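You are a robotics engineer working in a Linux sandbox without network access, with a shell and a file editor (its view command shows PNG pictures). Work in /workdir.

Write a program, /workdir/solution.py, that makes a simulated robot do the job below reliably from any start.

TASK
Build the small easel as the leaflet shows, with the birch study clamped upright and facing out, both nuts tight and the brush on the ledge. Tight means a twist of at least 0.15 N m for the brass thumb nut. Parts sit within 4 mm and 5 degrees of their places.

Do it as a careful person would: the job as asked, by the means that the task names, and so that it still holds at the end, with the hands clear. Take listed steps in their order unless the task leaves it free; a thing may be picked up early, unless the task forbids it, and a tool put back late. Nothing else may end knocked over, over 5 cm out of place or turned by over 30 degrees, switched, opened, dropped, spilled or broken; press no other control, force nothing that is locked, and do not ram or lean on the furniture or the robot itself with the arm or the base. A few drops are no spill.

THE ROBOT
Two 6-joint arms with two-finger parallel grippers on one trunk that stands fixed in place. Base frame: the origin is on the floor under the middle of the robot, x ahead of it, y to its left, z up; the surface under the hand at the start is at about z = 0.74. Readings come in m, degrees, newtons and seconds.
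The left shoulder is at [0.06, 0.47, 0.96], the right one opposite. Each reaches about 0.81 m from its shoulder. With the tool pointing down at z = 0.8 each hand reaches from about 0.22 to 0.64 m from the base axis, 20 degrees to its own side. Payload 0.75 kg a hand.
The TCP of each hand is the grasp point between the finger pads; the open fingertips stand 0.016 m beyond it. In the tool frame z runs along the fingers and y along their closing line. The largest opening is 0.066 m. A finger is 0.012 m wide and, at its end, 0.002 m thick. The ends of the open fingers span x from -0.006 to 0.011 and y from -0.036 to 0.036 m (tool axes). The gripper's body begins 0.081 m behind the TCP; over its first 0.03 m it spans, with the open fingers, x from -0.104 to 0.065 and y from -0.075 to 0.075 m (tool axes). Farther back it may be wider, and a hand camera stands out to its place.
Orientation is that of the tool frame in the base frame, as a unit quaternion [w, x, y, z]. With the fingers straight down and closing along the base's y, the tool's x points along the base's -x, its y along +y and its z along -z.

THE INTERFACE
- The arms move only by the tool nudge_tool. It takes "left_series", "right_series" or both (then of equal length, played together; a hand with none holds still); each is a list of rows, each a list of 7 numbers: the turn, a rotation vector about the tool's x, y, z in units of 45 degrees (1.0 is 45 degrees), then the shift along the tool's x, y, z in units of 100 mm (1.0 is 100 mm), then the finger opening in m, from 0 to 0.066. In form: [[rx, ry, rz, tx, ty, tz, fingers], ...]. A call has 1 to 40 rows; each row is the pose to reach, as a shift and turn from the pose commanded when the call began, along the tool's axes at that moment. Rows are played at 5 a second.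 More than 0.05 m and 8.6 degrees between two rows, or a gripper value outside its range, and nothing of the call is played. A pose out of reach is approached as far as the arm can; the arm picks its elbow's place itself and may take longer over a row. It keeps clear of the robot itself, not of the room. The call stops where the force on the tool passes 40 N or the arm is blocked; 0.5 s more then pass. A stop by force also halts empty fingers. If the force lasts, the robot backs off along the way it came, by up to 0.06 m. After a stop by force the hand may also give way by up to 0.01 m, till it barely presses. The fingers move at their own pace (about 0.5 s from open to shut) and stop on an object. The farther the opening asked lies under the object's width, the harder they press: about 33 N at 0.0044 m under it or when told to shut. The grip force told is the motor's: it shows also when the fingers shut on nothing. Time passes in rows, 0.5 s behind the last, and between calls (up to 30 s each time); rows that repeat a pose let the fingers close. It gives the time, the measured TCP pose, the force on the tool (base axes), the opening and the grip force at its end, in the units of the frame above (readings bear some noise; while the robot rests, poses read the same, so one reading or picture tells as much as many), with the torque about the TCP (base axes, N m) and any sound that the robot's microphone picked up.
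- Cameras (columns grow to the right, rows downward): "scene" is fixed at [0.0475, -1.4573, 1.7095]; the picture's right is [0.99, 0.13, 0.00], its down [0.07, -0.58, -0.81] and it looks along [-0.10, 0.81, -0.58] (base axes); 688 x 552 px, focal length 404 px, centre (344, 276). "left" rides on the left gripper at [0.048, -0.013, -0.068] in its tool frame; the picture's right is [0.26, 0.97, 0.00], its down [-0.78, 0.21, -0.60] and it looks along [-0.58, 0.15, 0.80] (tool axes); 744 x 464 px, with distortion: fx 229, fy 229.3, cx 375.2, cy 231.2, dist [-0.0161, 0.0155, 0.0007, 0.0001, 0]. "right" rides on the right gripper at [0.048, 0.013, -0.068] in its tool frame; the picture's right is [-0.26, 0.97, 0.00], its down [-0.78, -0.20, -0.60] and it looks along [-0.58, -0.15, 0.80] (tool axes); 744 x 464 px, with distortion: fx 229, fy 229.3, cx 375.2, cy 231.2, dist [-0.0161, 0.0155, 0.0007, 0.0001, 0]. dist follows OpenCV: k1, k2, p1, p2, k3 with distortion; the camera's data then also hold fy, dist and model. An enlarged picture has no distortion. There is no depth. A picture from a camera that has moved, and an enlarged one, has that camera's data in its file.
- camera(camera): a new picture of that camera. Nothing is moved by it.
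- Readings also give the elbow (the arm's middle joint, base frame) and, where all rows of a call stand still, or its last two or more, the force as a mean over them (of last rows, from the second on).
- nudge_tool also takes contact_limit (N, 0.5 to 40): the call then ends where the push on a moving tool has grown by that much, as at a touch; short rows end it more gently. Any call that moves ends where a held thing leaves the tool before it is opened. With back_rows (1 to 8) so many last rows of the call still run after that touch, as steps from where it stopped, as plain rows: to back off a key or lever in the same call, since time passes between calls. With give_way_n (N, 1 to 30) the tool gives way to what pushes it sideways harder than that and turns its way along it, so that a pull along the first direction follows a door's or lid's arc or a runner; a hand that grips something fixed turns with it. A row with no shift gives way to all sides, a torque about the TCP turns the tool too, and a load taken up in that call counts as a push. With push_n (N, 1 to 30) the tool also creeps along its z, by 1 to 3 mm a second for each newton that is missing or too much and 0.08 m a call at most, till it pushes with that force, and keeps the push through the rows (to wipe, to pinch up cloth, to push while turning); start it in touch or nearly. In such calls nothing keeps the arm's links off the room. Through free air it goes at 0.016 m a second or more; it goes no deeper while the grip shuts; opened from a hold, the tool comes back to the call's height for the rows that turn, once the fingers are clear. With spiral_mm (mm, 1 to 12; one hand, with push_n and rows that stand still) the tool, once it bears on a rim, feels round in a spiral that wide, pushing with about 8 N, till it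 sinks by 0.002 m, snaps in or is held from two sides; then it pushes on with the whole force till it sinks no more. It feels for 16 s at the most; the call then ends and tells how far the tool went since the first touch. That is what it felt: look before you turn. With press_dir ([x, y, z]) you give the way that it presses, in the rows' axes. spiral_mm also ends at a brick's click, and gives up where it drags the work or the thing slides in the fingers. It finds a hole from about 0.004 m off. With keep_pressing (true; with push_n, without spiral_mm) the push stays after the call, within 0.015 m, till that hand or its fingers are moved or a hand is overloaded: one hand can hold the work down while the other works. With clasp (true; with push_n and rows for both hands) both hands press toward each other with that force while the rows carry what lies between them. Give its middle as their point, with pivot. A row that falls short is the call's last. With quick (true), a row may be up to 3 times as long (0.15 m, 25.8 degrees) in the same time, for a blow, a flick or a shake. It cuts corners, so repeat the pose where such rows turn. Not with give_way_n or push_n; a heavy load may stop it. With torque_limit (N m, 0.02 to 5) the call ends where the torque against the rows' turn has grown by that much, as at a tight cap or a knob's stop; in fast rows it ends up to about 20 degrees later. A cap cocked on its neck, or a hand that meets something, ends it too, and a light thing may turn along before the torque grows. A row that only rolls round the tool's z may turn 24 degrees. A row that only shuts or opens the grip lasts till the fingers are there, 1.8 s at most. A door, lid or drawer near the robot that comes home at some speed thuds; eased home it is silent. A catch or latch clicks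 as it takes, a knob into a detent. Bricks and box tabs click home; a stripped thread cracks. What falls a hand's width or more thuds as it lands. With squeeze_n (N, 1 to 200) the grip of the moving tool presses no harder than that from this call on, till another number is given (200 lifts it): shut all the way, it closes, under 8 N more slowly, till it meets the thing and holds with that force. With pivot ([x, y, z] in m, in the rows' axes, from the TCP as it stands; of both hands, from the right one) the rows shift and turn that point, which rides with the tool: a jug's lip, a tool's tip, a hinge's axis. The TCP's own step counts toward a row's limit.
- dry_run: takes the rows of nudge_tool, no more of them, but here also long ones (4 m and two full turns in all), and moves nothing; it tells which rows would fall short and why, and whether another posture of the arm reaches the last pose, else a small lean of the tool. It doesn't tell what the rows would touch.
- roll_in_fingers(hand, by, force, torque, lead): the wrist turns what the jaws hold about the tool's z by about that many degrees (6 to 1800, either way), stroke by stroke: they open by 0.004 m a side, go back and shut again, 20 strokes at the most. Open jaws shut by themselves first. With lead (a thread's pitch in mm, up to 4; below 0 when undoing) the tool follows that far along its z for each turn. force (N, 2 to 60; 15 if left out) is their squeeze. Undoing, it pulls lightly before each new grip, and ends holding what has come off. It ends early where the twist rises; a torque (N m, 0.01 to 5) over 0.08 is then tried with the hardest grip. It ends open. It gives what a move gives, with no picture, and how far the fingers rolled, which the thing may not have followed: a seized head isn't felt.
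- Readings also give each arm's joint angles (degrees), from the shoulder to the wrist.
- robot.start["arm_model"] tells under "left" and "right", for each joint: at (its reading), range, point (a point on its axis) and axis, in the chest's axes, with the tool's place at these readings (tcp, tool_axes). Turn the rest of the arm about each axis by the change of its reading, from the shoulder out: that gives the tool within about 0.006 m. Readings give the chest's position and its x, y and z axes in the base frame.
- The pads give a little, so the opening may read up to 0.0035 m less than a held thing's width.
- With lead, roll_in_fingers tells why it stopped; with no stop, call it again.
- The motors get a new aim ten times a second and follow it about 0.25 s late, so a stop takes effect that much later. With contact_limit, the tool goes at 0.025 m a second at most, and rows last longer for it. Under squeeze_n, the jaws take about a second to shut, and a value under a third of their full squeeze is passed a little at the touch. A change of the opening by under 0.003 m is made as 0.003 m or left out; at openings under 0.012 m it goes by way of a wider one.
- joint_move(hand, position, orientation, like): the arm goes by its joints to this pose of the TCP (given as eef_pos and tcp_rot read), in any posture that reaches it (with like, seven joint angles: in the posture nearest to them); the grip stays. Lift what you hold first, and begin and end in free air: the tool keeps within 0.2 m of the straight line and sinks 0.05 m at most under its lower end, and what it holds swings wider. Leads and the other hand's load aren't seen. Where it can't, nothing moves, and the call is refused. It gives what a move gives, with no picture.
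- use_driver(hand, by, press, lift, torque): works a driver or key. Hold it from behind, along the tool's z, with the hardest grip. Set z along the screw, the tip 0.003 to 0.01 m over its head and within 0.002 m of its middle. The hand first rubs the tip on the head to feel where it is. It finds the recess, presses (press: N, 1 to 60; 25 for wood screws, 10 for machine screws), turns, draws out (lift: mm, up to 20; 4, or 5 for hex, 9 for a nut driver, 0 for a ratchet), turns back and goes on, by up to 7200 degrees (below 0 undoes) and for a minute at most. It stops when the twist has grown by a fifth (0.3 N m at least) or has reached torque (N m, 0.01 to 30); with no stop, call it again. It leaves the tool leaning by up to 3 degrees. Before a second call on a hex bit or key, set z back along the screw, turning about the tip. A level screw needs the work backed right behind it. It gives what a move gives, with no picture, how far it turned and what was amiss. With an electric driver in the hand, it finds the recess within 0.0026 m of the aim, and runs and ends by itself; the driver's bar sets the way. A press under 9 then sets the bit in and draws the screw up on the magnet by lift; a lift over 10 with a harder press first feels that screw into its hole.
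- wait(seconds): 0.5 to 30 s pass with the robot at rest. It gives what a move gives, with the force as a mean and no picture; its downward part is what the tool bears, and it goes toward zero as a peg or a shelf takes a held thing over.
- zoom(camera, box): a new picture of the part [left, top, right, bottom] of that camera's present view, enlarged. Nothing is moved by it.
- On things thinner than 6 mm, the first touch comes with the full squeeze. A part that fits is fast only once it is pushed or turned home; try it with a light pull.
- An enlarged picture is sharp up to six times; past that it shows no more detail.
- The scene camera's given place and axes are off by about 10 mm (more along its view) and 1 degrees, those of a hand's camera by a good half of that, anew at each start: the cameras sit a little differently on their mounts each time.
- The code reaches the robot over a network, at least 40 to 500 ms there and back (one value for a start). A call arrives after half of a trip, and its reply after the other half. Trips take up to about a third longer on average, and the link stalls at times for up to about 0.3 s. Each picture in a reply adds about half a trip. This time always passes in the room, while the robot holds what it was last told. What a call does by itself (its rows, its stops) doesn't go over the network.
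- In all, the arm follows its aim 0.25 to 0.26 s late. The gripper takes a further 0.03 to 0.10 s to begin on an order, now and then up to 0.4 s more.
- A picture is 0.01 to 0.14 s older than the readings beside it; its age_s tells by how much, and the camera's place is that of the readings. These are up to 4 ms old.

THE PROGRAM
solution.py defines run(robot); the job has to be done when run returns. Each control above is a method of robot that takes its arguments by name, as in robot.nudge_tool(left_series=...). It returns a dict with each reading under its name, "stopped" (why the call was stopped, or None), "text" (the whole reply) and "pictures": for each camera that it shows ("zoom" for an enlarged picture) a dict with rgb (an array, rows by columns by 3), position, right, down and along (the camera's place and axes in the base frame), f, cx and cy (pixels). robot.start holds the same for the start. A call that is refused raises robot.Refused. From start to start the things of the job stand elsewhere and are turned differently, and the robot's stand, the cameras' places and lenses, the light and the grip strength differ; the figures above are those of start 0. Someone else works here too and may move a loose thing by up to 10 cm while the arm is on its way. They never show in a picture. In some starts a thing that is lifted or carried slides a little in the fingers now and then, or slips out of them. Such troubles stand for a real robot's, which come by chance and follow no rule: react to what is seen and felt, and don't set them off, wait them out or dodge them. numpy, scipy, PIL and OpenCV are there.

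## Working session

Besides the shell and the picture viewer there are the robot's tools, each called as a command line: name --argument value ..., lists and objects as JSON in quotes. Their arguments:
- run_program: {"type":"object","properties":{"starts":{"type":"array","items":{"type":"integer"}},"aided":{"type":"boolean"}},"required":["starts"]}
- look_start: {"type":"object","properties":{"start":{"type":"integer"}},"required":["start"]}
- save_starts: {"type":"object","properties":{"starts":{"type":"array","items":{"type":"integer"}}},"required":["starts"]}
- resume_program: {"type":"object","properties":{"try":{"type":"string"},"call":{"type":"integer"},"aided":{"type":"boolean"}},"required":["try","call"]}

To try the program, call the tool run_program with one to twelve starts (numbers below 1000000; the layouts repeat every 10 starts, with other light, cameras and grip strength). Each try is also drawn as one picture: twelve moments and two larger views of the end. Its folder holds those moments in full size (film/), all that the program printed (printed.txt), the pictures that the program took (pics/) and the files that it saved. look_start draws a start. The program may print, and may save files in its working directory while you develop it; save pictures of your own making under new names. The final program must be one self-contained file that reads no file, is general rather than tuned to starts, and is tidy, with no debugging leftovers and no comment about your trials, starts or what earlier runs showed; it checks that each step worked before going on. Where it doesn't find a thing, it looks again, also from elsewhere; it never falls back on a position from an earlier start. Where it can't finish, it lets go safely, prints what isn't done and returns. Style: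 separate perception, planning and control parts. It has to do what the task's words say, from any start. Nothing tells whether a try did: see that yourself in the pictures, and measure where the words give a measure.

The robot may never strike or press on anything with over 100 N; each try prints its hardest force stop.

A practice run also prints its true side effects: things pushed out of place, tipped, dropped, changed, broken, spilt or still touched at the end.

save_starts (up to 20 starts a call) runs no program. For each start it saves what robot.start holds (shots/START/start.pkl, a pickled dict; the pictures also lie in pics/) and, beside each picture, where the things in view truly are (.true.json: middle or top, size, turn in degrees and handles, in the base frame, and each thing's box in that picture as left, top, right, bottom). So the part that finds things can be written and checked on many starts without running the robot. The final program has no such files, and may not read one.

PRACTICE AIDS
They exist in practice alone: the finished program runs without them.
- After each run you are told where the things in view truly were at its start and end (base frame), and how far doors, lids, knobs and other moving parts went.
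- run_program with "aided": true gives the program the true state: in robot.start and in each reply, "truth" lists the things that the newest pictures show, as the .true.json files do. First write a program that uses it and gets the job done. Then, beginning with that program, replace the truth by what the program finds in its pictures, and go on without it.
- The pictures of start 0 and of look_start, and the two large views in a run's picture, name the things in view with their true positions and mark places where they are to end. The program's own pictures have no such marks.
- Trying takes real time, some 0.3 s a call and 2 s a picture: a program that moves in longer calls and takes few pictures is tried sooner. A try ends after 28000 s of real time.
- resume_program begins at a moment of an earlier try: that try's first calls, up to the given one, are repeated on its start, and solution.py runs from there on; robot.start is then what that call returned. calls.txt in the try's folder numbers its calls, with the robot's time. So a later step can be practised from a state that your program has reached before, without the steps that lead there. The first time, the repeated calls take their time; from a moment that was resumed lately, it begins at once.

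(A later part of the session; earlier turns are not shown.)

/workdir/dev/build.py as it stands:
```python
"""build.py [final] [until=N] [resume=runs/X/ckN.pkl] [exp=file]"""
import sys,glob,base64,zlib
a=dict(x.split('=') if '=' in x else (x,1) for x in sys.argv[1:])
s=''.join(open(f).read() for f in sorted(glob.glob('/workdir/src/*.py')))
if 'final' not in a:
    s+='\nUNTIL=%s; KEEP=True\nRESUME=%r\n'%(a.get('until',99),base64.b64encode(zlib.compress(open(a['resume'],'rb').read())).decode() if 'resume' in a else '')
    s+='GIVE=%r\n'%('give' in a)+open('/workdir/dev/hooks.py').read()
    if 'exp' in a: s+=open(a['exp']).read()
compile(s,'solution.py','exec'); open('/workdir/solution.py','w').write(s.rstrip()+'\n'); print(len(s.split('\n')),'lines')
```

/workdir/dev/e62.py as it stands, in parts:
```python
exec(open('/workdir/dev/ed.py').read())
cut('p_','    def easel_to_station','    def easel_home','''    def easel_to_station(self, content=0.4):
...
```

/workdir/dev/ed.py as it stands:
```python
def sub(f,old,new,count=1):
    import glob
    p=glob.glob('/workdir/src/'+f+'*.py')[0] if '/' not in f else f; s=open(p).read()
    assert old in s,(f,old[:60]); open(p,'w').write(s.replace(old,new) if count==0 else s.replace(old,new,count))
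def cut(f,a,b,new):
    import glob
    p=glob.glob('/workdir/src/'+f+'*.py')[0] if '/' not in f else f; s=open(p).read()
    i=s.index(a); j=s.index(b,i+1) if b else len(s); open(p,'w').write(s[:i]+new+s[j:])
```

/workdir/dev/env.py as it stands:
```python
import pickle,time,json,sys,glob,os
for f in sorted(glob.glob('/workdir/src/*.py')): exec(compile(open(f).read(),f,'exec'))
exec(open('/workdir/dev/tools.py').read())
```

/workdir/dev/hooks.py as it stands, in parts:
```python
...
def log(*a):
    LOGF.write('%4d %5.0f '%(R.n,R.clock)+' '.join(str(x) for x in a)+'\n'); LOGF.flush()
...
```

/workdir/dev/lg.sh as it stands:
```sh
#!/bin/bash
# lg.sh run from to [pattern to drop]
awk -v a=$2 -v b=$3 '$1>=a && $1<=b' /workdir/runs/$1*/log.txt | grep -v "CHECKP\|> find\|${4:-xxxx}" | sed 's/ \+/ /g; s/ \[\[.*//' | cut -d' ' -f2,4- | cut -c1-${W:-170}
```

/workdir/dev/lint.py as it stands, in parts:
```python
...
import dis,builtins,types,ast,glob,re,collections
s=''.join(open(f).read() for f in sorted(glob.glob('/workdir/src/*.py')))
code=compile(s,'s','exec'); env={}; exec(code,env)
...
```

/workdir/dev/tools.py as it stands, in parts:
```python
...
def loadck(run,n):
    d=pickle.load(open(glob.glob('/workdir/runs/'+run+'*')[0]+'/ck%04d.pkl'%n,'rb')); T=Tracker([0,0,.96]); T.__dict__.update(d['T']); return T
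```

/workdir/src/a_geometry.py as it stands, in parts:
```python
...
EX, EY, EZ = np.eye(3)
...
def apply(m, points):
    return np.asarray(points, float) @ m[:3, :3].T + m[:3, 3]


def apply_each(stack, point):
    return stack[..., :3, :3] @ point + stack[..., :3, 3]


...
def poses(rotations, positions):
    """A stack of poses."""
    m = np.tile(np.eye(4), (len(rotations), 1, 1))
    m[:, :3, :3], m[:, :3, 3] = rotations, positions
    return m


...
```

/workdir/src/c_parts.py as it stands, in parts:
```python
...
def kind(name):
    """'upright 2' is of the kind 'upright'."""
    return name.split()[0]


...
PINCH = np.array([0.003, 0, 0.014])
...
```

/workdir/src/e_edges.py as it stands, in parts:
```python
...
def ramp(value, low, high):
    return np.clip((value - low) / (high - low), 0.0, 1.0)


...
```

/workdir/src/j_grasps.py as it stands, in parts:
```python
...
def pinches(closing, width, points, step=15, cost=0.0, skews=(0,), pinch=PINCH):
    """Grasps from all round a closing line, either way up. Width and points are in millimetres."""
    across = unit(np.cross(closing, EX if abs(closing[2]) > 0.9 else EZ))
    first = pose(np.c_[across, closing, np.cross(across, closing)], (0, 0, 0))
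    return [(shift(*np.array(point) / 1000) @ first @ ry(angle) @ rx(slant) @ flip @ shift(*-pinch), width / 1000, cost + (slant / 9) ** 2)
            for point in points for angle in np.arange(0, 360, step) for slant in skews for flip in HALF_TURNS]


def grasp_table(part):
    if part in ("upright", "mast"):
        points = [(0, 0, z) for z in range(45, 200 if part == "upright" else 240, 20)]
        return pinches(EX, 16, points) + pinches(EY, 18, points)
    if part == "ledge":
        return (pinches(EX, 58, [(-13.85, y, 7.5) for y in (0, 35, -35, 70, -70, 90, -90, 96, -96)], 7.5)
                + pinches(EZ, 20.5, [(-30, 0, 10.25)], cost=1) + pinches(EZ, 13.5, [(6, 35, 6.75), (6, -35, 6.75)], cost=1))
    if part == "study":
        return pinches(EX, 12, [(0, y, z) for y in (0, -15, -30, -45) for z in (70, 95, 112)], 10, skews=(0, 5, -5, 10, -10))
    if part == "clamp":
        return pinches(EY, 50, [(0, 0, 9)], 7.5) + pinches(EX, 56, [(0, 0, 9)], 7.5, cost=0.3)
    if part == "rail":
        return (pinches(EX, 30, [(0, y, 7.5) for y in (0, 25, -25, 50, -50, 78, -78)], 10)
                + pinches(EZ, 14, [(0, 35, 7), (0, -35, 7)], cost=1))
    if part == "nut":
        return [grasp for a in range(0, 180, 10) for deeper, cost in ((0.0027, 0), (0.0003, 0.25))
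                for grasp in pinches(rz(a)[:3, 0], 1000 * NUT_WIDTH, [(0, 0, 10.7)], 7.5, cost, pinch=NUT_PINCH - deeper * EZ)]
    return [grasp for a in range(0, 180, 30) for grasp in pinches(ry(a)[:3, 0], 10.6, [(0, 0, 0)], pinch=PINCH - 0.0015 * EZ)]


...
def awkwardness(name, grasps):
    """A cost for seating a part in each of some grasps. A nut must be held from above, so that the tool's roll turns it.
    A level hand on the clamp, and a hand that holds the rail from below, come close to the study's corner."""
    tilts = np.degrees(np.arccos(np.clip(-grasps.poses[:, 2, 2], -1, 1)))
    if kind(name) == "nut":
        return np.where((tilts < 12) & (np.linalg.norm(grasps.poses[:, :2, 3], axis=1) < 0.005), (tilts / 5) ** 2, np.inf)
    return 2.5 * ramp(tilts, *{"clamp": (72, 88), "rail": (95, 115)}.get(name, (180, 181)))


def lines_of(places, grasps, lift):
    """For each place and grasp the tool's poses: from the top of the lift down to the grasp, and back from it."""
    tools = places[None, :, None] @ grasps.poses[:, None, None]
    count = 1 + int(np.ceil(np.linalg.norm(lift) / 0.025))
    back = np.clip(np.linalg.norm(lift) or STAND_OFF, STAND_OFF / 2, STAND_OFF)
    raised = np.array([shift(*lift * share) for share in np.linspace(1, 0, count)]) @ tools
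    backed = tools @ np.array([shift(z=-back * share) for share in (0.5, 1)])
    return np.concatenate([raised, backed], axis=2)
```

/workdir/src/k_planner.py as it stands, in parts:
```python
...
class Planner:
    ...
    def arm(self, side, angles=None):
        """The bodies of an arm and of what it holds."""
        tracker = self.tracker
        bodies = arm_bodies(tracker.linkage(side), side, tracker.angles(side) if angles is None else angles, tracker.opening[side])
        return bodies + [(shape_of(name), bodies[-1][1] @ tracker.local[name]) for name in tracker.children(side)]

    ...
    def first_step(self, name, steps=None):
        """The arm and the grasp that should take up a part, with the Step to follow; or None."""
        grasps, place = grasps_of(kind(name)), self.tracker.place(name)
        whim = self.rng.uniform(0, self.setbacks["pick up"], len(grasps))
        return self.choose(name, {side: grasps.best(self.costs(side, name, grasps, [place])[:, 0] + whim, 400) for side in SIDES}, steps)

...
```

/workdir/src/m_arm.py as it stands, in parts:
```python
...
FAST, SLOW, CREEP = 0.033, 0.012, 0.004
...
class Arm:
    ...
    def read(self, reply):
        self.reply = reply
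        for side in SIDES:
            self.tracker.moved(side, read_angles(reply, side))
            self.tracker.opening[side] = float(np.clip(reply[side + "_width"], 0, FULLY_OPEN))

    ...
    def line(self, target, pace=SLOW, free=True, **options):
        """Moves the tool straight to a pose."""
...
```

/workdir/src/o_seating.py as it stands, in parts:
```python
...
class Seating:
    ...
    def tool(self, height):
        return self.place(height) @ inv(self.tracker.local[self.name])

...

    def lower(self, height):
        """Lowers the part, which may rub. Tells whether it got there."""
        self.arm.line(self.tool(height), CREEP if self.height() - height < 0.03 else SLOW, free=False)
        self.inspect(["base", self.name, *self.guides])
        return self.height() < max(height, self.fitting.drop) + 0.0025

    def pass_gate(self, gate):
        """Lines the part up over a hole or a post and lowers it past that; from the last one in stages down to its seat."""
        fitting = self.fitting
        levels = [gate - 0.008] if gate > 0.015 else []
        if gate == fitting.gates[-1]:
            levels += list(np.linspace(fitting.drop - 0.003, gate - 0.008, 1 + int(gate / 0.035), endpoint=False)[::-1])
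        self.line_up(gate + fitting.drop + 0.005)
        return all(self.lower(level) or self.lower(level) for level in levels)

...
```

View /workdir/runs/046_start176/film.png

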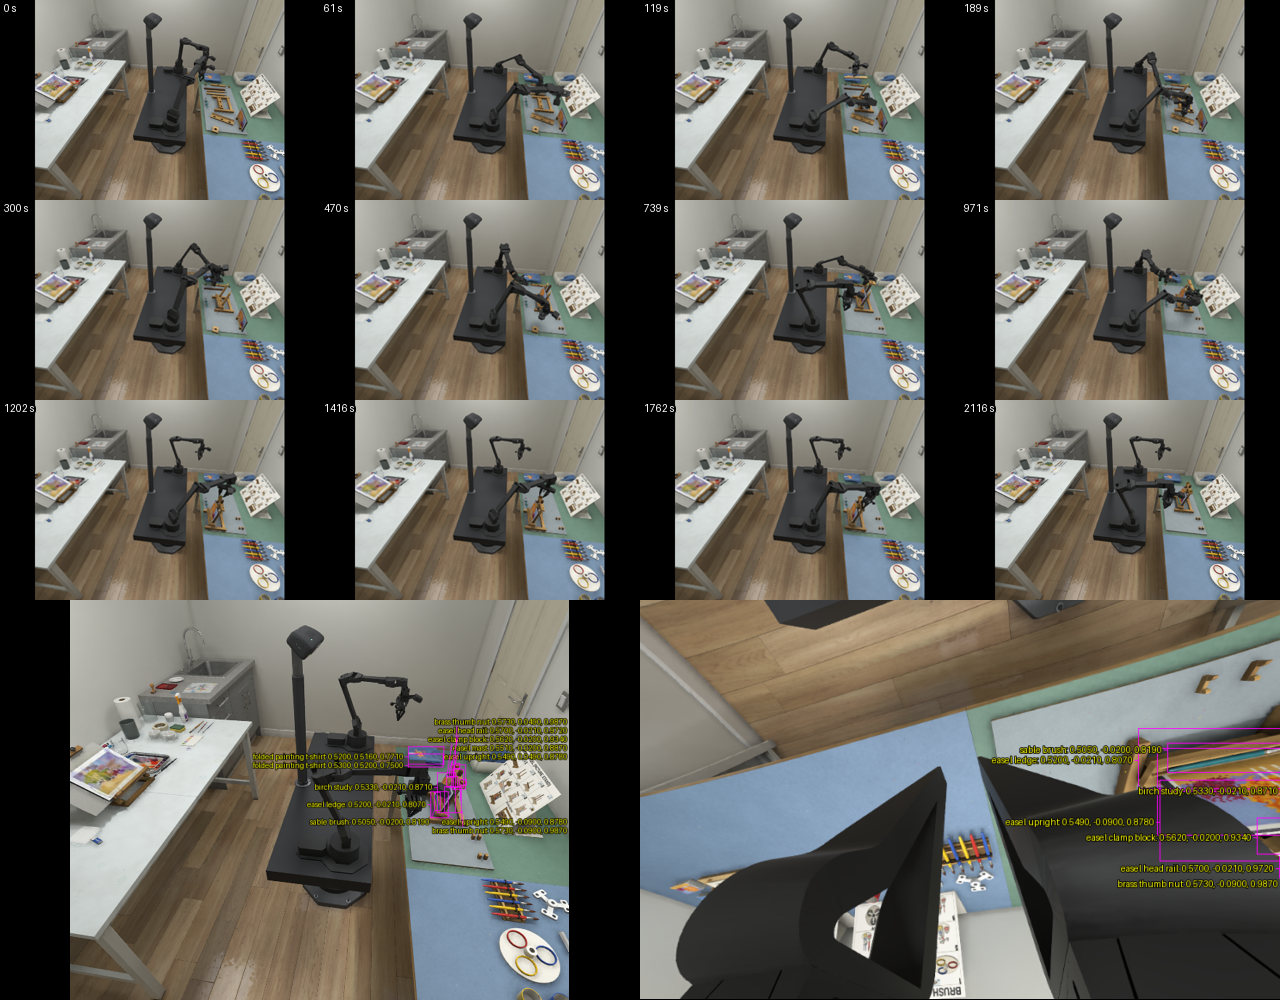

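```bash
cd /workdir && for r in runs/046_start*; do echo -n "${r:5} "; awk '/\* twist/{a=b; b=c; c=$5-$7; t=1} /> let_go/{if(t){printf "[%.2f %.2f %.2f] ", a,b,c}; t=0} /nut height/{h=$6} /STEP 1[45]/{printf "h=%s ", h}' $r/log.txt; echo; done; for r in runs/04[136]_start*; do echo -n "${r:5} "; awk '/STEP 10/{on=1} /STEP 11/{on=0} on' $r/log.txt | grep "PLAN.*,seat\|TROUBLE the clamp does not go" | sed 's/ \+/ /g; s/.*TROUBLE.*/X/; s/.*clamp \[\(.\).*z\[\([^]]*\)\] y\[\([^]]*\)\],seat \([0-9.]*\).*/\1 z\2 y\3 c\4|/' | tail -3 | tr '\n' ' '; echo; done | cut -c1-150; sed -n 135,185p src/c_parts.py
```

```text
046_start160 [0.20 0.17 0.26] h=0.93 [0.17 0.18 0.26] h=0.50 
046_start161 [0.18 0.20 0.24] h=1.15 [0.21 0.20 0.22] h=0.29 
046_start162 [0.12 0.16 0.27] h=1.12 [-0.01 0.22 0.31] h=1.52 
046_start163 [0.03 -0.05 0.35] h=0.28 [0.06 -0.11 0.32] h=0.01 
046_start164 [0.02 0.20 0.28] h=1.84 [-0.06 0.27 0.28] h=1.07 
046_start165 [0.04 -0.15 0.31] h=0.26 [0.04 -0.05 0.29] h=0.16 
046_start166 [0.15 0.21 0.26] h=1.41 [-0.08 0.24 0.33] h=0.08 
046_start167 [-0.00 0.01 0.39] h=-0.64 [0.18 0.24 0.29] h=0.62 
046_start168 [0.21 0.21 0.29] h=0.86 [0.16 0.18 0.25] h=1.01 
046_start169 [-0.14 0.24 0.30] h=0.46 [0.18 0.20 0.24] h=1.10 
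046_start175 [0.02 0.07 0.33] h=0.83 [-0.15 0.23 0.22] h=0.47 
046_start176 [0.18 0.24 0.27] h=0.78 [-0.08 0.24 0.25] h=0.13 
041_start120 r z-0.7 0. -0.7 y 0. -1. -0. c0.7| r z-0.7 0. -0.7 y-0. -1. -0. c0.2| 
041_start121 r z 0.6 0. -0.8 y 0. -1. 0. c0.5| r z 0. 0.6 -0.8 y1. 0. 0. c0.9| r z 0. 0.6 -0.8 y 1. -0. 0. c0.3| 
041_start122 r z 0.8 0. -0.6 y0. 1. 0. c0.4| r z 0.8 0. -0.6 y-0. 1. 0. c0.2| 
041_start123 r z-0.9 0. -0.5 y 0. -1. -0. c1.5| r z-0.9 0. -0.5 y-0. -1. -0. c0.7| 
041_start124 r z-0.9 0. -0.5 y 0. -1. -0. c1.1| r z-0.9 -0. -0.5 y 0. -1. 0. c0.5| 
041_start125 r z-0.5 0. -0.9 y 0. -1. -0. c0.3| r z-0.5 0. -0.9 y-0. -1. 0. c0.2| 
041_start126 r z-0. -1. -0.1 y-1. 0. 0. c2.6| 
041_start127 r z 0. -0.6 -0.8 y-1. -0. 0. c0.8| r z-0. -0.6 -0.8 y-1. 0. 0. c0.5| 
041_start128 r z 0.9 0. -0.5 y0. 1. 0. c1.1| r z 0.9 -0. -0.5 y0. 1. 0. c0.4| 
041_start129 r z 0.7 0. -0.7 y 0. -1. 0. c0.3| r z 0.7 0. -0.7 y 0. -1. -0. c0.3| 
041_start132 r z 0.8 0. -0.6 y0. 1. 0. c0.5| r z 0.8 0. -0.6 y-0. 1. 0. c0.2| 
041_start136 r z 0.9 0. -0.4 y0. 1. 0. c2.1| r z 0.9 0. -0.4 y-0. 1. 0. c1.1| 
043_start140 r z 0.7 0. -0.7 y0. 1. 0. c0.6| r z 0.7 0. -0.7 y0. 1. 0. c0.3| 
043_start141 r z 0.6 0. -0.8 y 0. -1. 0. c0.4| r z 0. 0.6 -0.8 y1. 0. 0. c0.7| r z-0. 0.6 -0.8 y 1. -0. -0. c0.3| 
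043_start142 r z 0.8 0. -0.6 y0. 1. 0. c0.4| r z 0.8 0. -0.6 y-0. 1. 0. c0.2| 
043_start143 r z 0.9 0. -0.5 y0. 1. 0. c1.6| r z 0.9 -0. -0.5 y0. 1. 0. c1.1| 
043_start144 r z 0.9 0. -0.5 y0. 1. 0. c1.3| r z 0.9 0. -0.5 y-0. 1. 0. c0.5| 
043_start145 r z-0.5 0. -0.9 y 0. -1. -0. c0.3| r z-0.5 -0. -0.9 y 0. -1. 0. c0.2| 
043_start146 
043_start147 r z 0. 0.6 -0.8 y1. 0. 0. c0.5| r z 0. 0.6 -0.8 y 1. -0. 0. c0.2| 
043_start148 r z 0.9 0. -0.5 y0. 1. 0. c1.2| r z 0.9 0. -0.5 y0. 1. 0. c0.3| 
043_start149 r z-0.7 0. -0.7 y0. 1. 0. c0.2| r z-0.7 0. -0.7 y-0. 1. 0. c0.3| 
043_start151 r z-0.6 0. -0.8 y0. 1. 0. c0.4| r z-0.6 0. -0.8 y0. 1. 0. c0.3| 
043_start157 r z 0. 0.6 -0.8 y1. 0. 0. c0.5| r z 0. 0.6 -0.8 y1. 0. 0. c0.2| 
046_start160 r z-0.7 0. -0.7 y 0. -1. -0. c0.7| r z-0.7 -0. -0.7 y 0. -1. -0. c0.3| 
046_start161 r z 0.6 0. -0.8 y 0. -1. 0. c0.4| r z 0.6 -0. -0.8 y-0. -1. 0. c0.2| 
046_start162 r z-0.8 0. -0.6 y 0. -1. -0. c0.4| r z-0.8 -0. -0.6 y-0. -1. 0. c0.3| 
046_start163 r z 0.9 0. -0.5 y0. 1. 0. c1.6| r z 0.9 -0. -0.5 y 0. 1. -0. c1.1| 
046_start164 r z-0.9 0. -0.5 y 0. -1. -0. c1.2| r z-0.9 -0. -0.5 y 0. -1. 0. c0.4| 
046_start165 r z-0.7 0. -0.7 y0. 1. 0. c0.2| r z-0.7 -0. -0.7 y-0. 1. -0. c0.2| 
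046_start166 l z-0. -1. 0. y-1. 0. -0. c5.0| X l z-0. -1. -0. y-1. 0. -0. c6.2| 
046_start167 r z 0. 0.6 -0.8 y1. 0. 0. c0.7| r z 0. 0.6 -0.8 y 1. -0. 0. c0.3| 
046_start168 r z 0.9 0. -0.5 y0. 1. 0. c0.9| r z 0.9 -0. -0.5 y-0. 1. -0. c0.4| 
046_start169 r z-0.7 0. -0.7 y0. 1. 0. c0.3| r z-0.7 -0. -0.7 y-0. 1. -0. c0.3| 
046_start175 r z-0.5 0. -0.9 y0. 1. 0. c0.3| r z-0.5 -0. -0.9 y 0. 1. -0. c0.2| 
046_start176 l z0. 1. 0. y 1. -0. -0. c6.2| X l z0. 1. 0. y 1. -0. 0. c7.8| 
    x0, x1, y0, y1 = (np.interp(z, [row[0] for row in FINGER], [row[k] for row in FINGER]) for k in range(1, 5))
    return (z, x0 - more, x1 + more, *sorted((sign * (opening / 2 + y0 - min(more, 0.6)), sign * (opening / 2 + y1 + more))))


def finger_tips(opening):
    """The straight ends of both fingers, whose edges show how the camera is mounted."""
    shape = Shape("finger", 1)
    for sign in (1, -1):
        shape.loft([finger_section(z, 1000 * opening, sign) for z in (-22, 16)], radius=0, ends=(False, True))
    return shape.done()


@functools.lru_cache(maxsize=None)
def finger_shadows(millimetres):
    """Both fingers, a little enlarged, as they hide things from a camera."""
    shape = Shape("finger")
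    for sign in (1, -1):
        for levels, more in (((-22, 16.8), 0.9), ((-36, -21), 1.5), ((-58, -33), 4), ((-81, -57), 4)):
            shape.loft([finger_section(z, millimetres, sign, more) for z in levels], radius=0, edges=False)
    return shape.box(span(24), span(75), (-100, -72), edges=False).done()


@functools.lru_cache(maxsize=None)
def finger_blocks(millimetres):
    """Both fingers in thin slices, as they collide."""
    shape, levels = Shape("finger"), (-81, -58, -44, -30, -17, -6, 2, 8, 13, 16)
    for sign, pair in itertools.product((1, -1), zip(levels, levels[1:])):
        shape.loft([finger_section(z, millimetres, sign) for z in pair], edges=False)
    return shape.done()


def solid_boxes(*boxes):
    shape = Shape("robot")
    for x, y, z, *frame in boxes:
        shape.box(x, y, z, frame=frame[0] if frame else np.eye(4), edges=False)
    return shape.done()


def hand_shape(side):
    """The last block is the one that can meet the arm's own forearm."""
    return solid_boxes((span(22), span(75), (-100, -81)), (span(29), span(75), (-116, -100)), ((-45, 26), span(26), (-165, -105)),
                       (span(28), span(32), (-222, -160)), (span(10), span(10), (-28, -2), MOUNTS[side]),
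                       ((20, 55), span(6, 1000 * MOUNTS[side][1, 3]), (-96, -80)), ((-70, -30), span(14), (-150, -118)),
                       ((-28, 23), span(23), (-17, 21), shift(-0.085, 0, -0.126) @ ry(25)))


HANDS = {side: hand_shape(side) for side in SIDES}
LINKS = {1: solid_boxes(((-30, 30), span(45), (0, 320)), ((0, 90), span(50), (270, 335))),
         2: solid_boxes((span(32), span(40), (-20, 300)))}
```

```bash
cd /workdir && awk '/STEP 11/{on=1} /STEP 12/{on=0} on' runs/046_start161/log.txt | grep -v "move\|grip\|find\|CHECKP" | sed 's/ \+/ /g; s/ pinch \[.*//' | cut -d' ' -f2,4- | cut -c1-140 | awk '/lower -0/{on=1} on' | head -50
```

```text
479 > lower -0.0030
481 see 481 right base 0.72/13 mast 0.80/54 BAD-upright 2 0.61/24 rail 0.79/164
482 see 482 left base 0.87/112 mast 0.76/96 upright 1 0.77/64 upright 2 0.71/53 rail 0.83/287
482 * rail offs [ 1.4 -0.7 2.1 -0.3 -0.7 0.8] turn [ 0.5 -0. -0.7] doubt 1.45
482 > let_go right
486 see 486 left base 0.85/26 rail 0.85/414
487 see 487 right base 0.83/38 rail 0.74/199
487 > visit rail
487 > watch right [ 0.5 -0.1 1. ] [rail]
489 see 489 right base 0.92/114 rail 0.76/386
489 TROUBLE the rail does not sit in its place
490 see 490 left base 0.96/119
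490 PLAN rail [right,pinch[0. 0. 7.5] z[ 0. 0.9 -0.5] y[1. 0. 0.],seat 0.0] [26. 30. 83. 68. 62. 90.]
490 > reach_for right rail pinch[0. 0. 7.5] z[ 0. 0.9 -0.5] y[1. 0. 0.]
494 see 494 right base 0.95/79 rail 0.71/246
496 see 496 right base 0.97/29 rail 0.73/234
498 PLAN rail [right,pinch[0. 0. 7.5] z[ 0. 0.9 -0.5] y[1. 0. 0.],seat 0.0] [26. 30. 83. 68. 62. 90.]
498 > watch left [ 0.5 -0.1 1. ] [rail,mast,upright 1,upright 2] [[463.7 -89.5 976.6],[ 470.8 -89.5 1010.9],[ 478.9 -90. 1045. ],[ 469.1 -13
500 see 500 right base 0.88/16 mast 0.64/64 upright 1 0.66/18 rail 0.77/186
501 see 501 left base 0.69/14 mast 0.60/43 upright 1 0.87/45 upright 2 1.00/28 rail 0.93/126
501 * rail offs [1.9 0.6 0.6 0. 0.6 0.5] turn [ 0.1 1.5 -0.8] doubt 0.86
501 > line_up 0.0500
503 see 503 right rail 0.84/248
504 see 504 left mast 0.73/93 upright 1 0.90/130 upright 2 0.85/94 rail 0.91/252
504 * rail offs [ 0.5 -0.3 49.8 0.1 -0.3 49.8] turn [-0. 0.3 -0.5] doubt 0.40
504 > lower 0.0370
506 see 506 right rail 0.84/251
507 see 507 left mast 0.88/70 upright 1 0.91/130 upright 2 0.88/99 rail 0.96/258
507 * rail offs [-0. 0.4 35.5 0.1 0.4 35.3] turn [ 0.1 0.3 -0.1] doubt 1.19
507 > line_up 0.0310
511 see 511 right mast 0.92/26 rail 0.85/246
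512 see 512 left mast 0.83/70 upright 1 0.92/126 upright 2 0.89/96 rail 0.91/268
512 * rail offs [-0. 0.3 31.1 0.1 0.3 31. ] turn [0. 0.1 0.1] doubt 0.95
512 > watch left [ 0.5 -0.1 1. ] [rail,mast,upright 1,upright 2] [[465.9 -88.5 977.6],[ 473.4 -88.5 1011.8],[ 481.1 -88.6 1045.9],[ 470.3 -1
515 see 515 right mast 0.90/28 rail 0.85/246
516 see 516 left base 0.77/127 mast 0.67/116 upright 1 0.69/137 upright 2 0.82/70 rail 0.75/204
516 * rail offs [ 0.2 0.4 29.4 0.7 0.4 29.8] turn [-0.1 0.2 0.2] doubt 0.43
516 > lower 0.0180
518 see 518 right mast 0.78/39 rail 0.80/227
519 see 519 left base 0.78/153 mast 0.60/118 upright 1 0.68/131 upright 2 0.86/57 rail 0.79/191
519 * rail offs [ 0.1 1.1 18.3 -0.1 1.1 18.7] turn [-0.1 0.2 -0.1] doubt 1.21
519 > lower -0.0030
521 see 521 right base 0.92/14 mast 0.63/68 upright 1 0.75/20 upright 2 0.65/13 rail 0.80/185
522 see 522 left base 0.78/164 mast 0.64/136 upright 1 0.70/131 upright 2 0.72/50 rail 0.72/174
522 * rail offs [0.3 0. 0.7 0.2 0. 0.5] turn [ 0.1 0.1 -0. ] doubt 0.42
522 > let_go right
526 see 526 left base 0.76/184 rail 0.78/314
527 see 527 right base 0.99/36 rail 0.77/282
527 = ledge [ 0.9 -0.5 0.7] [-0. -0.7 0.3]
527 = upright 1 [-0.1 0.5 0.8] [-0.1 1.4 -0.2]
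```

```bash
cd /workdir && python - <<'EOF'
exec(open('dev/ed.py').read())
sub('j_','''        return pinches(EY, 50, [(0, 0, 9)], 7.5) + pinches(EX, 56, [(0, 0, 9)], 7.5, cost=0.3)''',
'''        return (pinches(EY, 50, [(0, 0, 9)], 7.5) + pinches(EX, 56, [(0, 0, 9)], 7.5, cost=0.3)
                + pinches(EX, 56, [(0, 12, 9), (0, -12, 9)], 7.5, cost=0.6))''')
cut('j_','''    A level hand on the clamp, and''','''def lines_of''','''    A hand that holds the rail from below comes close to the study's corner; so does a level one on the clamp, above all in a deep grasp."""
    tilts = np.degrees(np.arccos(np.clip(-grasps.poses[:, 2, 2], -1, 1)))
    if kind(name) == "nut":
        return np.where((tilts < 12) & (np.linalg.norm(grasps.poses[:, :2, 3], axis=1) < 0.005), (tilts / 5) ** 2, np.inf)
    if name == "clamp":
        depths = (apply_each(grasps.poses, PINCH) * grasps.poses[:, :3, 2])[:, :2].sum(axis=1)
        return ramp(tilts, 72, 88) * (1.5 + 4.5 * ramp(depths, -0.008, -0.002))
    return 2.5 * ramp(tilts, 95, 115) * (name == "rail")


''')
EOF
python dev/lint.py; cat > dev/t73.py <<'EOF'
exec(open('/workdir/dev/env.py').read()); import re
for d in sorted(glob.glob('runs/046_start*')):
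    n=[int(l.split()[0]) for l in open(d+'/log.txt') if 'STEP 10' in l][0]
    T=loadck(d[5:],n); P=Planner(T); t=time.time(); r=P.first_step('clamp')
    side,g,st=r; w=st.grasp
    f=lambda g:'pinch%s z%s y%s'%((1000*apply(g.poses[0],PINCH)).round(),g.poses[0][:3,2].round(1),g.poses[0][:3,1].round(1))
    print(d[5:],side,f(g),st.action,round(float(st.cost),1),f(w) if w is not None else '','%.1fs'%(time.time()-t))
EOF
python dev/t73.py
```

```text
lines 2944 longest 145
046_start160 right pinch[0. 0. 9.] z[-0.7  0.  -0.7] y[ 0. -1. -0.] seat 0.7  0.1s
046_start161 right pinch[0. 0. 9.] z[ 0.6  0.  -0.8] y[ 0. -1.  0.] seat 0.4  0.1s
046_start162 right pinch[0. 0. 9.] z[-0.8  0.  -0.6] y[ 0. -1. -0.] seat 0.4  0.1s
046_start163 right pinch[0. 0. 9.] z[ 0.9  0.  -0.5] y[0. 1. 0.] seat 1.6  0.1s
046_start164 right pinch[0. 0. 9.] z[-0.3  0.  -1. ] y[ 0. -1. -0.] hand over 2.4 pinch[  0. -12.   9.] z[ 0.   1.  -0.3] y[1. 0. 0.] 0.1s
046_start165 right pinch[0. 0. 9.] z[-0.7  0.  -0.7] y[0. 1. 0.] seat 0.2  0.1s
046_start166 right pinch[0. 0. 9.] z[ 0.  0. -1.] y[0. 1. 0.] hand over 3.3 pinch[  0. -12.   9.] z[ 0.  1. -0.] y[1. 0. 0.] 0.4s
046_start167 right pinch[  0. -12.   9.] z[ 0.   0.8 -0.6] y[1. 0. 0.] seat 0.6  0.1s
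046_start168 right pinch[  0. -12.   9.] z[ 0.   0.8 -0.6] y[-1. -0. -0.] seat 1.5  0.1s
046_start169 right pinch[0. 0. 9.] z[-0.7  0.  -0.7] y[0. 1. 0.] seat 0.3  0.1s
046_start175 right pinch[0. 0. 9.] z[-0.5  0.  -0.9] y[0. 1. 0.] seat 0.3  0.1s
046_start176 right pinch[0. 0. 9.] z[ 0.  0. -1.] y[ 0. -1.  0.] hand over 3.2 pinch[  0. -12.   9.] z[ 0.  1. -0.] y[1. 0. 0.] 0.4s
```

```bash
cd /workdir && python - <<'EOF'
exec(open('dev/ed.py').read())
sub('j_','''        return (pinches(EY, 50, [(0, 0, 9)], 7.5) + pinches(EX, 56, [(0, 0, 9)], 7.5, cost=0.3)
                + pinches(EX, 56, [(0, 12, 9), (0, -12, 9)], 7.5, cost=0.6))''',
'''        shallow = [grasp for side in (1, -1) for grasp in pinches(EX, 56, [(0, 12 * side, 9)], 7.5, cost=0.6) if side * grasp[0][1, 2] < -0.95]
        return pinches(EY, 50, [(0, 0, 9)], 7.5) + pinches(EX, 56, [(0, 0, 9)], 7.5, cost=0.3) + shallow''')
EOF
python dev/lint.py; python dev/t73.py; sed -i 's#/workdir/src/#/workdir/backup/src_17/#' dev/env.py; python dev/t73.py | sed -n '5p;8,9p'; sed -i 's#/workdir/backup/src_17/#/workdir/src/#' dev/env.py; head -2 dev/env.py
```

```text
lines 2944 longest 145
046_start160 right pinch[0. 0. 9.] z[-0.7  0.  -0.7] y[ 0. -1. -0.] seat 0.7  0.1s
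046_start161 right pinch[0. 0. 9.] z[ 0.6  0.  -0.8] y[ 0. -1.  0.] seat 0.4  0.1s
046_start162 right pinch[0. 0. 9.] z[-0.8  0.  -0.6] y[ 0. -1. -0.] seat 0.4  0.0s
046_start163 right pinch[0. 0. 9.] z[ 0.9  0.  -0.5] y[0. 1. 0.] seat 1.6  0.0s
046_start164 right pinch[0. 0. 9.] z[-0.3  0.  -1. ] y[ 0. -1. -0.] hand over 2.5 pinch[  0. -12.   9.] z[ 0.   1.  -0.3] y[1. 0. 0.] 0.1s
046_start165 right pinch[0. 0. 9.] z[-0.7  0.  -0.7] y[0. 1. 0.] seat 0.2  0.0s
046_start166 right pinch[0. 0. 9.] z[ 0.  0. -1.] y[0. 1. 0.] hand over 3.3 pinch[  0. -12.   9.] z[ 0.  1. -0.] y[1. 0. 0.] 0.5s
046_start167 right pinch[0. 0. 9.] z[ 0.   0.6 -0.8] y[1. 0. 0.] seat 0.7  0.0s
046_start168 right pinch[0. 0. 9.] z[-0.3  0.  -1. ] y[ 0. -1. -0.] hand over 2.3 pinch[  0. -12.   9.] z[ 0.   1.  -0.3] y[1. 0. 0.] 0.2s
046_start169 right pinch[0. 0. 9.] z[-0.7  0.  -0.7] y[0. 1. 0.] seat 0.3  0.0s
046_start175 right pinch[0. 0. 9.] z[-0.5  0.  -0.9] y[0. 1. 0.] seat 0.3  0.0s
046_start176 right pinch[0. 0. 9.] z[ 0.  0. -1.] y[ 0. -1.  0.] hand over 3.2 pinch[  0. -12.   9.] z[ 0.  1. -0.] y[1. 0. 0.] 0.4s
046_start164 right pinch[0. 0. 9.] z[ 0.4  0.  -0.9] y[ 0. -1.  0.] lay 1.0  0.5s
046_start167 right pinch[0. 0. 9.] z[ 0.   0.6 -0.8] y[1. 0. 0.] seat 0.7  0.0s
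046_start168 right pinch[0. 0. 9.] z[ 0.3  0.  -1. ] y[ 0. -1.  0.] lay 1.3  0.6s
import pickle,time,json,sys,glob,os
for f in sorted(glob.glob('/workdir/src/*.py')): exec(compile(open(f).read(),f,'exec'))
```

```bash
cd /workdir && python - <<'EOF'
exec(open('dev/ed.py').read())
sub('j_','grasp[0][1, 2] < -0.95]','grasp[0][1, 2] < -0.98]')
sub('j_','(1.5 + 4.5 * ramp(depths','(2.2 + 4 * ramp(depths')
EOF
python dev/lint.py; python dev/t73.py | sed -n '5p;7,9p;12p'; grep -n "STEP 1[01]" runs/046_start176/log.txt; python dev/build.py until=11 resume=runs/046_start176/ck0288.pkl
```

```text
lines 2944 longest 145
046_start164 right pinch[0. 0. 9.] z[ 0.4  0.  -0.9] y[0. 1. 0.] lay 1.1  0.5s
046_start166 right pinch[0. 0. 9.] z[ 0.  0. -1.] y[ 0. -1.  0.] hand over 3.9 pinch[ 0. 12.  9.] z[ 0.  -1.  -0.1] y[-1. -0.  0.] 0.4s
046_start167 right pinch[0. 0. 9.] z[ 0.   0.6 -0.8] y[1. 0. 0.] seat 0.7  0.0s
046_start168 right pinch[0. 0. 9.] z[ 0.3  0.  -1. ] y[ 0. -1.  0.] lay 1.2  0.6s
046_start176 right pinch[0. 0. 9.] z[ 0.  0. -1.] y[0. 1. 0.] hand over 3.8 pinch[ 0. 12.  9.] z[ 0.  -1.  -0.1] y[-1. -0.  0.] 0.4s
444: 288   460 STEP 10
938: 598   913 STEP 11
3068 lines
```

resume_program --try "046_start176" --call 288

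```text
start 176: the program ran to its end; ended at 618 s after 84 calls; force stops 0; side effects: none; picture: runs/047_start176/film.png
truly, at the start (base frame, m): easel upright middle [0.525, 0.151, 0.759], turned -92.0 degrees; easel upright middle [0.535, 0.209, 0.759], turned -88.0 degrees; easel mast middle [0.515, 0.257, 0.759], turned -89.0 degrees; easel ledge middle [0.523, -0.238, 0.761], turned 158.0 degrees; birch study middle [0.675, -0.275, 0.813], turned -90.0 degrees; easel clamp block middle [0.443, -0.383, 0.759], turned -15.0 degrees; easel head rail middle [0.569, 0.347, 0.758], turned 178.0 degrees; sable brush middle [0.395, -0.02, 0.765], turned -105.0 degrees; brass thumb nut middle [0.697, 0.331, 0.759], turned -173.0 degrees; brass thumb nut middle [0.416, 0.34, 0.759], turned 169.0 degrees; easel base middle [0.558, -0.02, 0.774], turned -90.0 degrees; easel work board middle [0.54, -0.02, 0.759], turned -90.0 degrees
truly, at the end (base frame, m): easel upright middle [0.55, 0.05, 0.878], turned -90.0 degrees; easel upright middle [0.549, -0.09, 0.878], turned 90.0 degrees; easel mast middle [0.552, -0.021, 0.887], turned 90.0 degrees; easel ledge middle [0.519, -0.02, 0.807], turned -90.0 degrees; birch study middle [0.533, -0.021, 0.872], turned -90.0 degrees; easel clamp block middle [0.562, -0.022, 0.934], turned -90.0 degrees; easel head rail middle [0.569, 0.347, 0.758], turned 177.0 degrees; sable brush middle [0.394, -0.02, 0.765], turned -95.0 degrees; brass thumb nut middle [0.697, 0.33, 0.759], turned -173.0 degrees; brass thumb nut middle [0.416, 0.34, 0.759], turned 169.0 degrees; easel base middle [0.556, -0.02, 0.774], turned -90.0 degrees; easel work board middle [0.539, -0.02, 0.759], turned -90.0 degrees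; easel leaflet middle [0.908, 0.059, 0.873], turned -90.0 degrees; folded painting t-shirt middle [0.52, 0.516, 0.771], turned -89.0 degrees
calls 372 clock 617.2 real 175 cpu 15
```

```bash
cd /workdir; W=150 dev/lg.sh 047_start176 288 400 "move\|= [^c]\|see\|grip\|visit\|END\|watch" | head -40; cat src/a_geometry.py | head -60
```

```text
288 STEP 10
288 PLAN clamp [right,pinch[0. 0. 9.] z[ 0. 0. -1.] y[0. 1. 0.],hand over 3.8] [ 43. 38. 67. 61. 45. -73.]
288 > reach_for right clamp pinch[0. 0. 9.] z[ 0. 0. -1.] y[0. 1. 0.]
298 PLAN clamp [right,pinch[-0.2 0.1 9.2] z[-0. -0. -1.] y[ 0. 1. -0.],hand over 3.9] [ 43. 36. 67. 50. 82. 140.]
298 > hand_over right clamp hand over 3.9
298 > park left
301 > reach_for left clamp pinch[ 0. -12. 9.] z[ 0. 1. -0.1] y[1. 0. 0.]
311 > let_go right
315 PLAN clamp [left,pinch[ 0. -13. 10.6] z[ 0. 1. -0.1] y[ 1. -0. -0.],seat 2.4] [-28. 58. 51. -91. 63. -82.]
320 * clamp offs [ -1.8 0.4 107.8] turn [ 0.3 0.1 -0.3] doubt 0.46 pinch [ -0. -13.1 10.6] z [ 0.1 56.8 -7.6]
320 > line_up 0.0865
323 * clamp offs [ 0.7 0.4 87.2] turn [ 0.1 -0.1 0.1] doubt 0.36 pinch [ -0.1 -13. 10.6] z [ 0.2 56.8 -7.6]
323 > lower 0.0735
326 * clamp offs [ 0.1 0.1 74. ] turn [ 0.1 -0.1 -0. ] doubt 0.44 pinch [ -0. -13. 10.6] z [ 0.1 56.8 -7.4]
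326 > lower 0.0480
329 * clamp offs [ 1.8 2.8 50.8] turn [-0.2 1.2 5.2] doubt 0.59 pinch [ 0.6 -10.4 10.3] z [ 5.4 56.6 -7. ]
329 > lower 0.0480
332 * clamp offs [-0.1 -0.1 51.3] turn [ 0.6 -1.4 -4.6] doubt 0.37 pinch [ -0. -13. 10.5] z [ 0.1 56.8 -7.4]
336 * clamp offs [-1.5 0.7 95.1] turn [-0.1 0. 0.2] doubt 0.45 pinch [ -0.1 -13. 10.6] z [ 0.3 56.8 -7.3]
336 > line_up 0.0865
339 * clamp offs [-0.1 -0.2 87.8] turn [0.3 0.1 0. ] doubt 0.41 pinch [ -0.1 -13. 10.7] z [ 0.3 56.8 -7.3]
339 > lower 0.0735
342 * clamp offs [ 0.1 -0.2 77. ] turn [ 0.2 0. -0.1] doubt 0.69 pinch [ -0.1 -12.9 10.6] z [ 0.3 56.8 -7.3]
342 > lower 0.0735
345 * clamp offs [-0.3 -0.4 77.3] turn [ 0.3 0.1 -0.1] doubt 0.71 pinch [ -0.1 -12.9 10.6] z [ 0.4 56.8 -7.3]
349 * clamp offs [ 1.1 0.2 95.6] turn [ 0.6 -0. -0.2] doubt 0.63 pinch [ -0.1 -13. 10.6] z [ 0.2 56.8 -7.5]
349 > line_up 0.0865
352 * clamp offs [-0.1 -0.4 87.2] turn [ 0.3 -0.1 -0.2] doubt 0.55 pinch [ -0.1 -13. 10.7] z [ 0.2 56.8 -7.6]
352 > lower 0.0735
355 * clamp offs [ 0.2 0.3 75.5] turn [ 0.3 0.2 -0.2] doubt 0.91 pinch [ -0.1 -13. 10.7] z [ 0.1 56.8 -7.5]
355 > lower 0.0480
358 * clamp offs [ 0.1 0.3 51.3] turn [ 0.1 0.5 -0.1] doubt 0.54 pinch [ -0.1 -12.9 10.5] z [ 0.2 56.8 -7.3]
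358 > lower 0.0480
361 * clamp offs [-0.1 -0.7 49.1] turn [ 0.3 -0. 0.1] doubt 0.53 pinch [ -0.1 -13. 10.6] z [ 0.3 56.8 -7.3]
361 > lower 0.0225
364 * clamp offs [ 0.5 -0.2 20.1] turn [-0.1 -0.3 0.2] doubt 0.67 pinch [ -0.1 -13.1 10.6] z [ 0.2 56.8 -7.3]
364 > lower -0.0030
367 * clamp offs [ 0. -0.6 0.3] turn [ 0.4 -0.2 0.4] doubt 0.73 pinch [ -0.1 -13.1 10.6] z [ 0.4 56.8 -7.3]
367 > let_go left
"""Builds the small easel, clamps the study in it, tightens both nuts and lays the brush on the ledge.

Perception fits models of the parts to the edges in the hand cameras' pictures, and tracks them together with the arms' errors.
Planning chooses grasps, hand-overs, viewpoints and free ways. Control moves the soft arms, seats parts, drags them and turns the nuts.
The job takes the leaflet's steps in order, checks each one, and tries again where it did not work.
"""
import collections
import contextlib
import copy
import functools
import itertools

import cv2
import numpy as np
from scipy.sparse import coo_matrix
from scipy.sparse.csgraph import dijkstra
from scipy.spatial import cKDTree
from scipy.spatial.transform import Rotation

# ============================================================================
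# GEOMETRY. Lengths are in metres and angles in degrees. A pose is a 4 x 4
# matrix. A twist is (shift, rotation vector in radians) in the pose's own axes.
# ============================================================================

EX, EY, EZ = np.eye(3)


def unit(v):
    v = np.asarray(v, float)
    return v / np.maximum(np.linalg.norm(v, axis=-1, keepdims=True), 1e-12)


def shift(x=0.0, y=0.0, z=0.0):
    m = np.eye(4)
    m[:3, 3] = x, y, z
    return m


def pose(rotation, position):
    m = np.eye(4)
    m[:3, :3], m[:3, 3] = rotation[:3, :3], position
    return m


def skew(v):
    return np.array([[0, -v[2], v[1]], [v[2], 0, -v[0]], [-v[1], v[0], 0.0]])


def turn(vector):
    """The pose that turns by a rotation vector."""
    m = np.eye(4)
    m[:3, :3] = cv2.Rodrigues(np.radians(np.asarray(vector, float)))[0]
    return m


def rx(angle):
    return turn(EX * angle)


def ry(angle):
```

```bash
cd /workdir && python - <<'EOF'
exec(open('dev/ed.py').read())
sub('o_','''    def lower(self, height):
        """Lowers the part, which may rub. Tells whether it got there."""
        self.arm.line(self.tool(height), CREEP''','''    def lower(self, height, beyond=0.0):
        """Lowers the part, which may rub, aiming at a height or beyond it. Tells whether it got there."""
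        self.arm.line(self.tool(height - beyond), CREEP''')
sub('o_','self.lower(level) or self.lower(level) for','self.lower(level) or self.lower(level, 0.002) for')
EOF
grep -n "lower" dev/hooks.py | cut -c1-200; python dev/lint.py; cp -r src backup/src_18; python dev/build.py give
```

```text
70:for n in ('line_up','lower'): trace(Seating,n)
lines 2944 longest 145
3068 lines
```

```bash
cd /workdir && grep -n "def trace" -A10 dev/hooks.py | cut -c1-200
```

```text
27:def trace(cls,name,after=None,before=True):
28-    f=getattr(cls,name)
29-    def g(self,*a,**k):
30-        if before: log('>',name,*map(short,a))
31-        r=f(self,*a,**k)
32-        if after: after(self,r,*a,**k)
33-        return r
34-    setattr(cls,name,g)
35-def flush_pic():
36-    if CUR[0] is None: return
37-    n,side,pic,items,state=CUR[0]; CUR[0]=None
```

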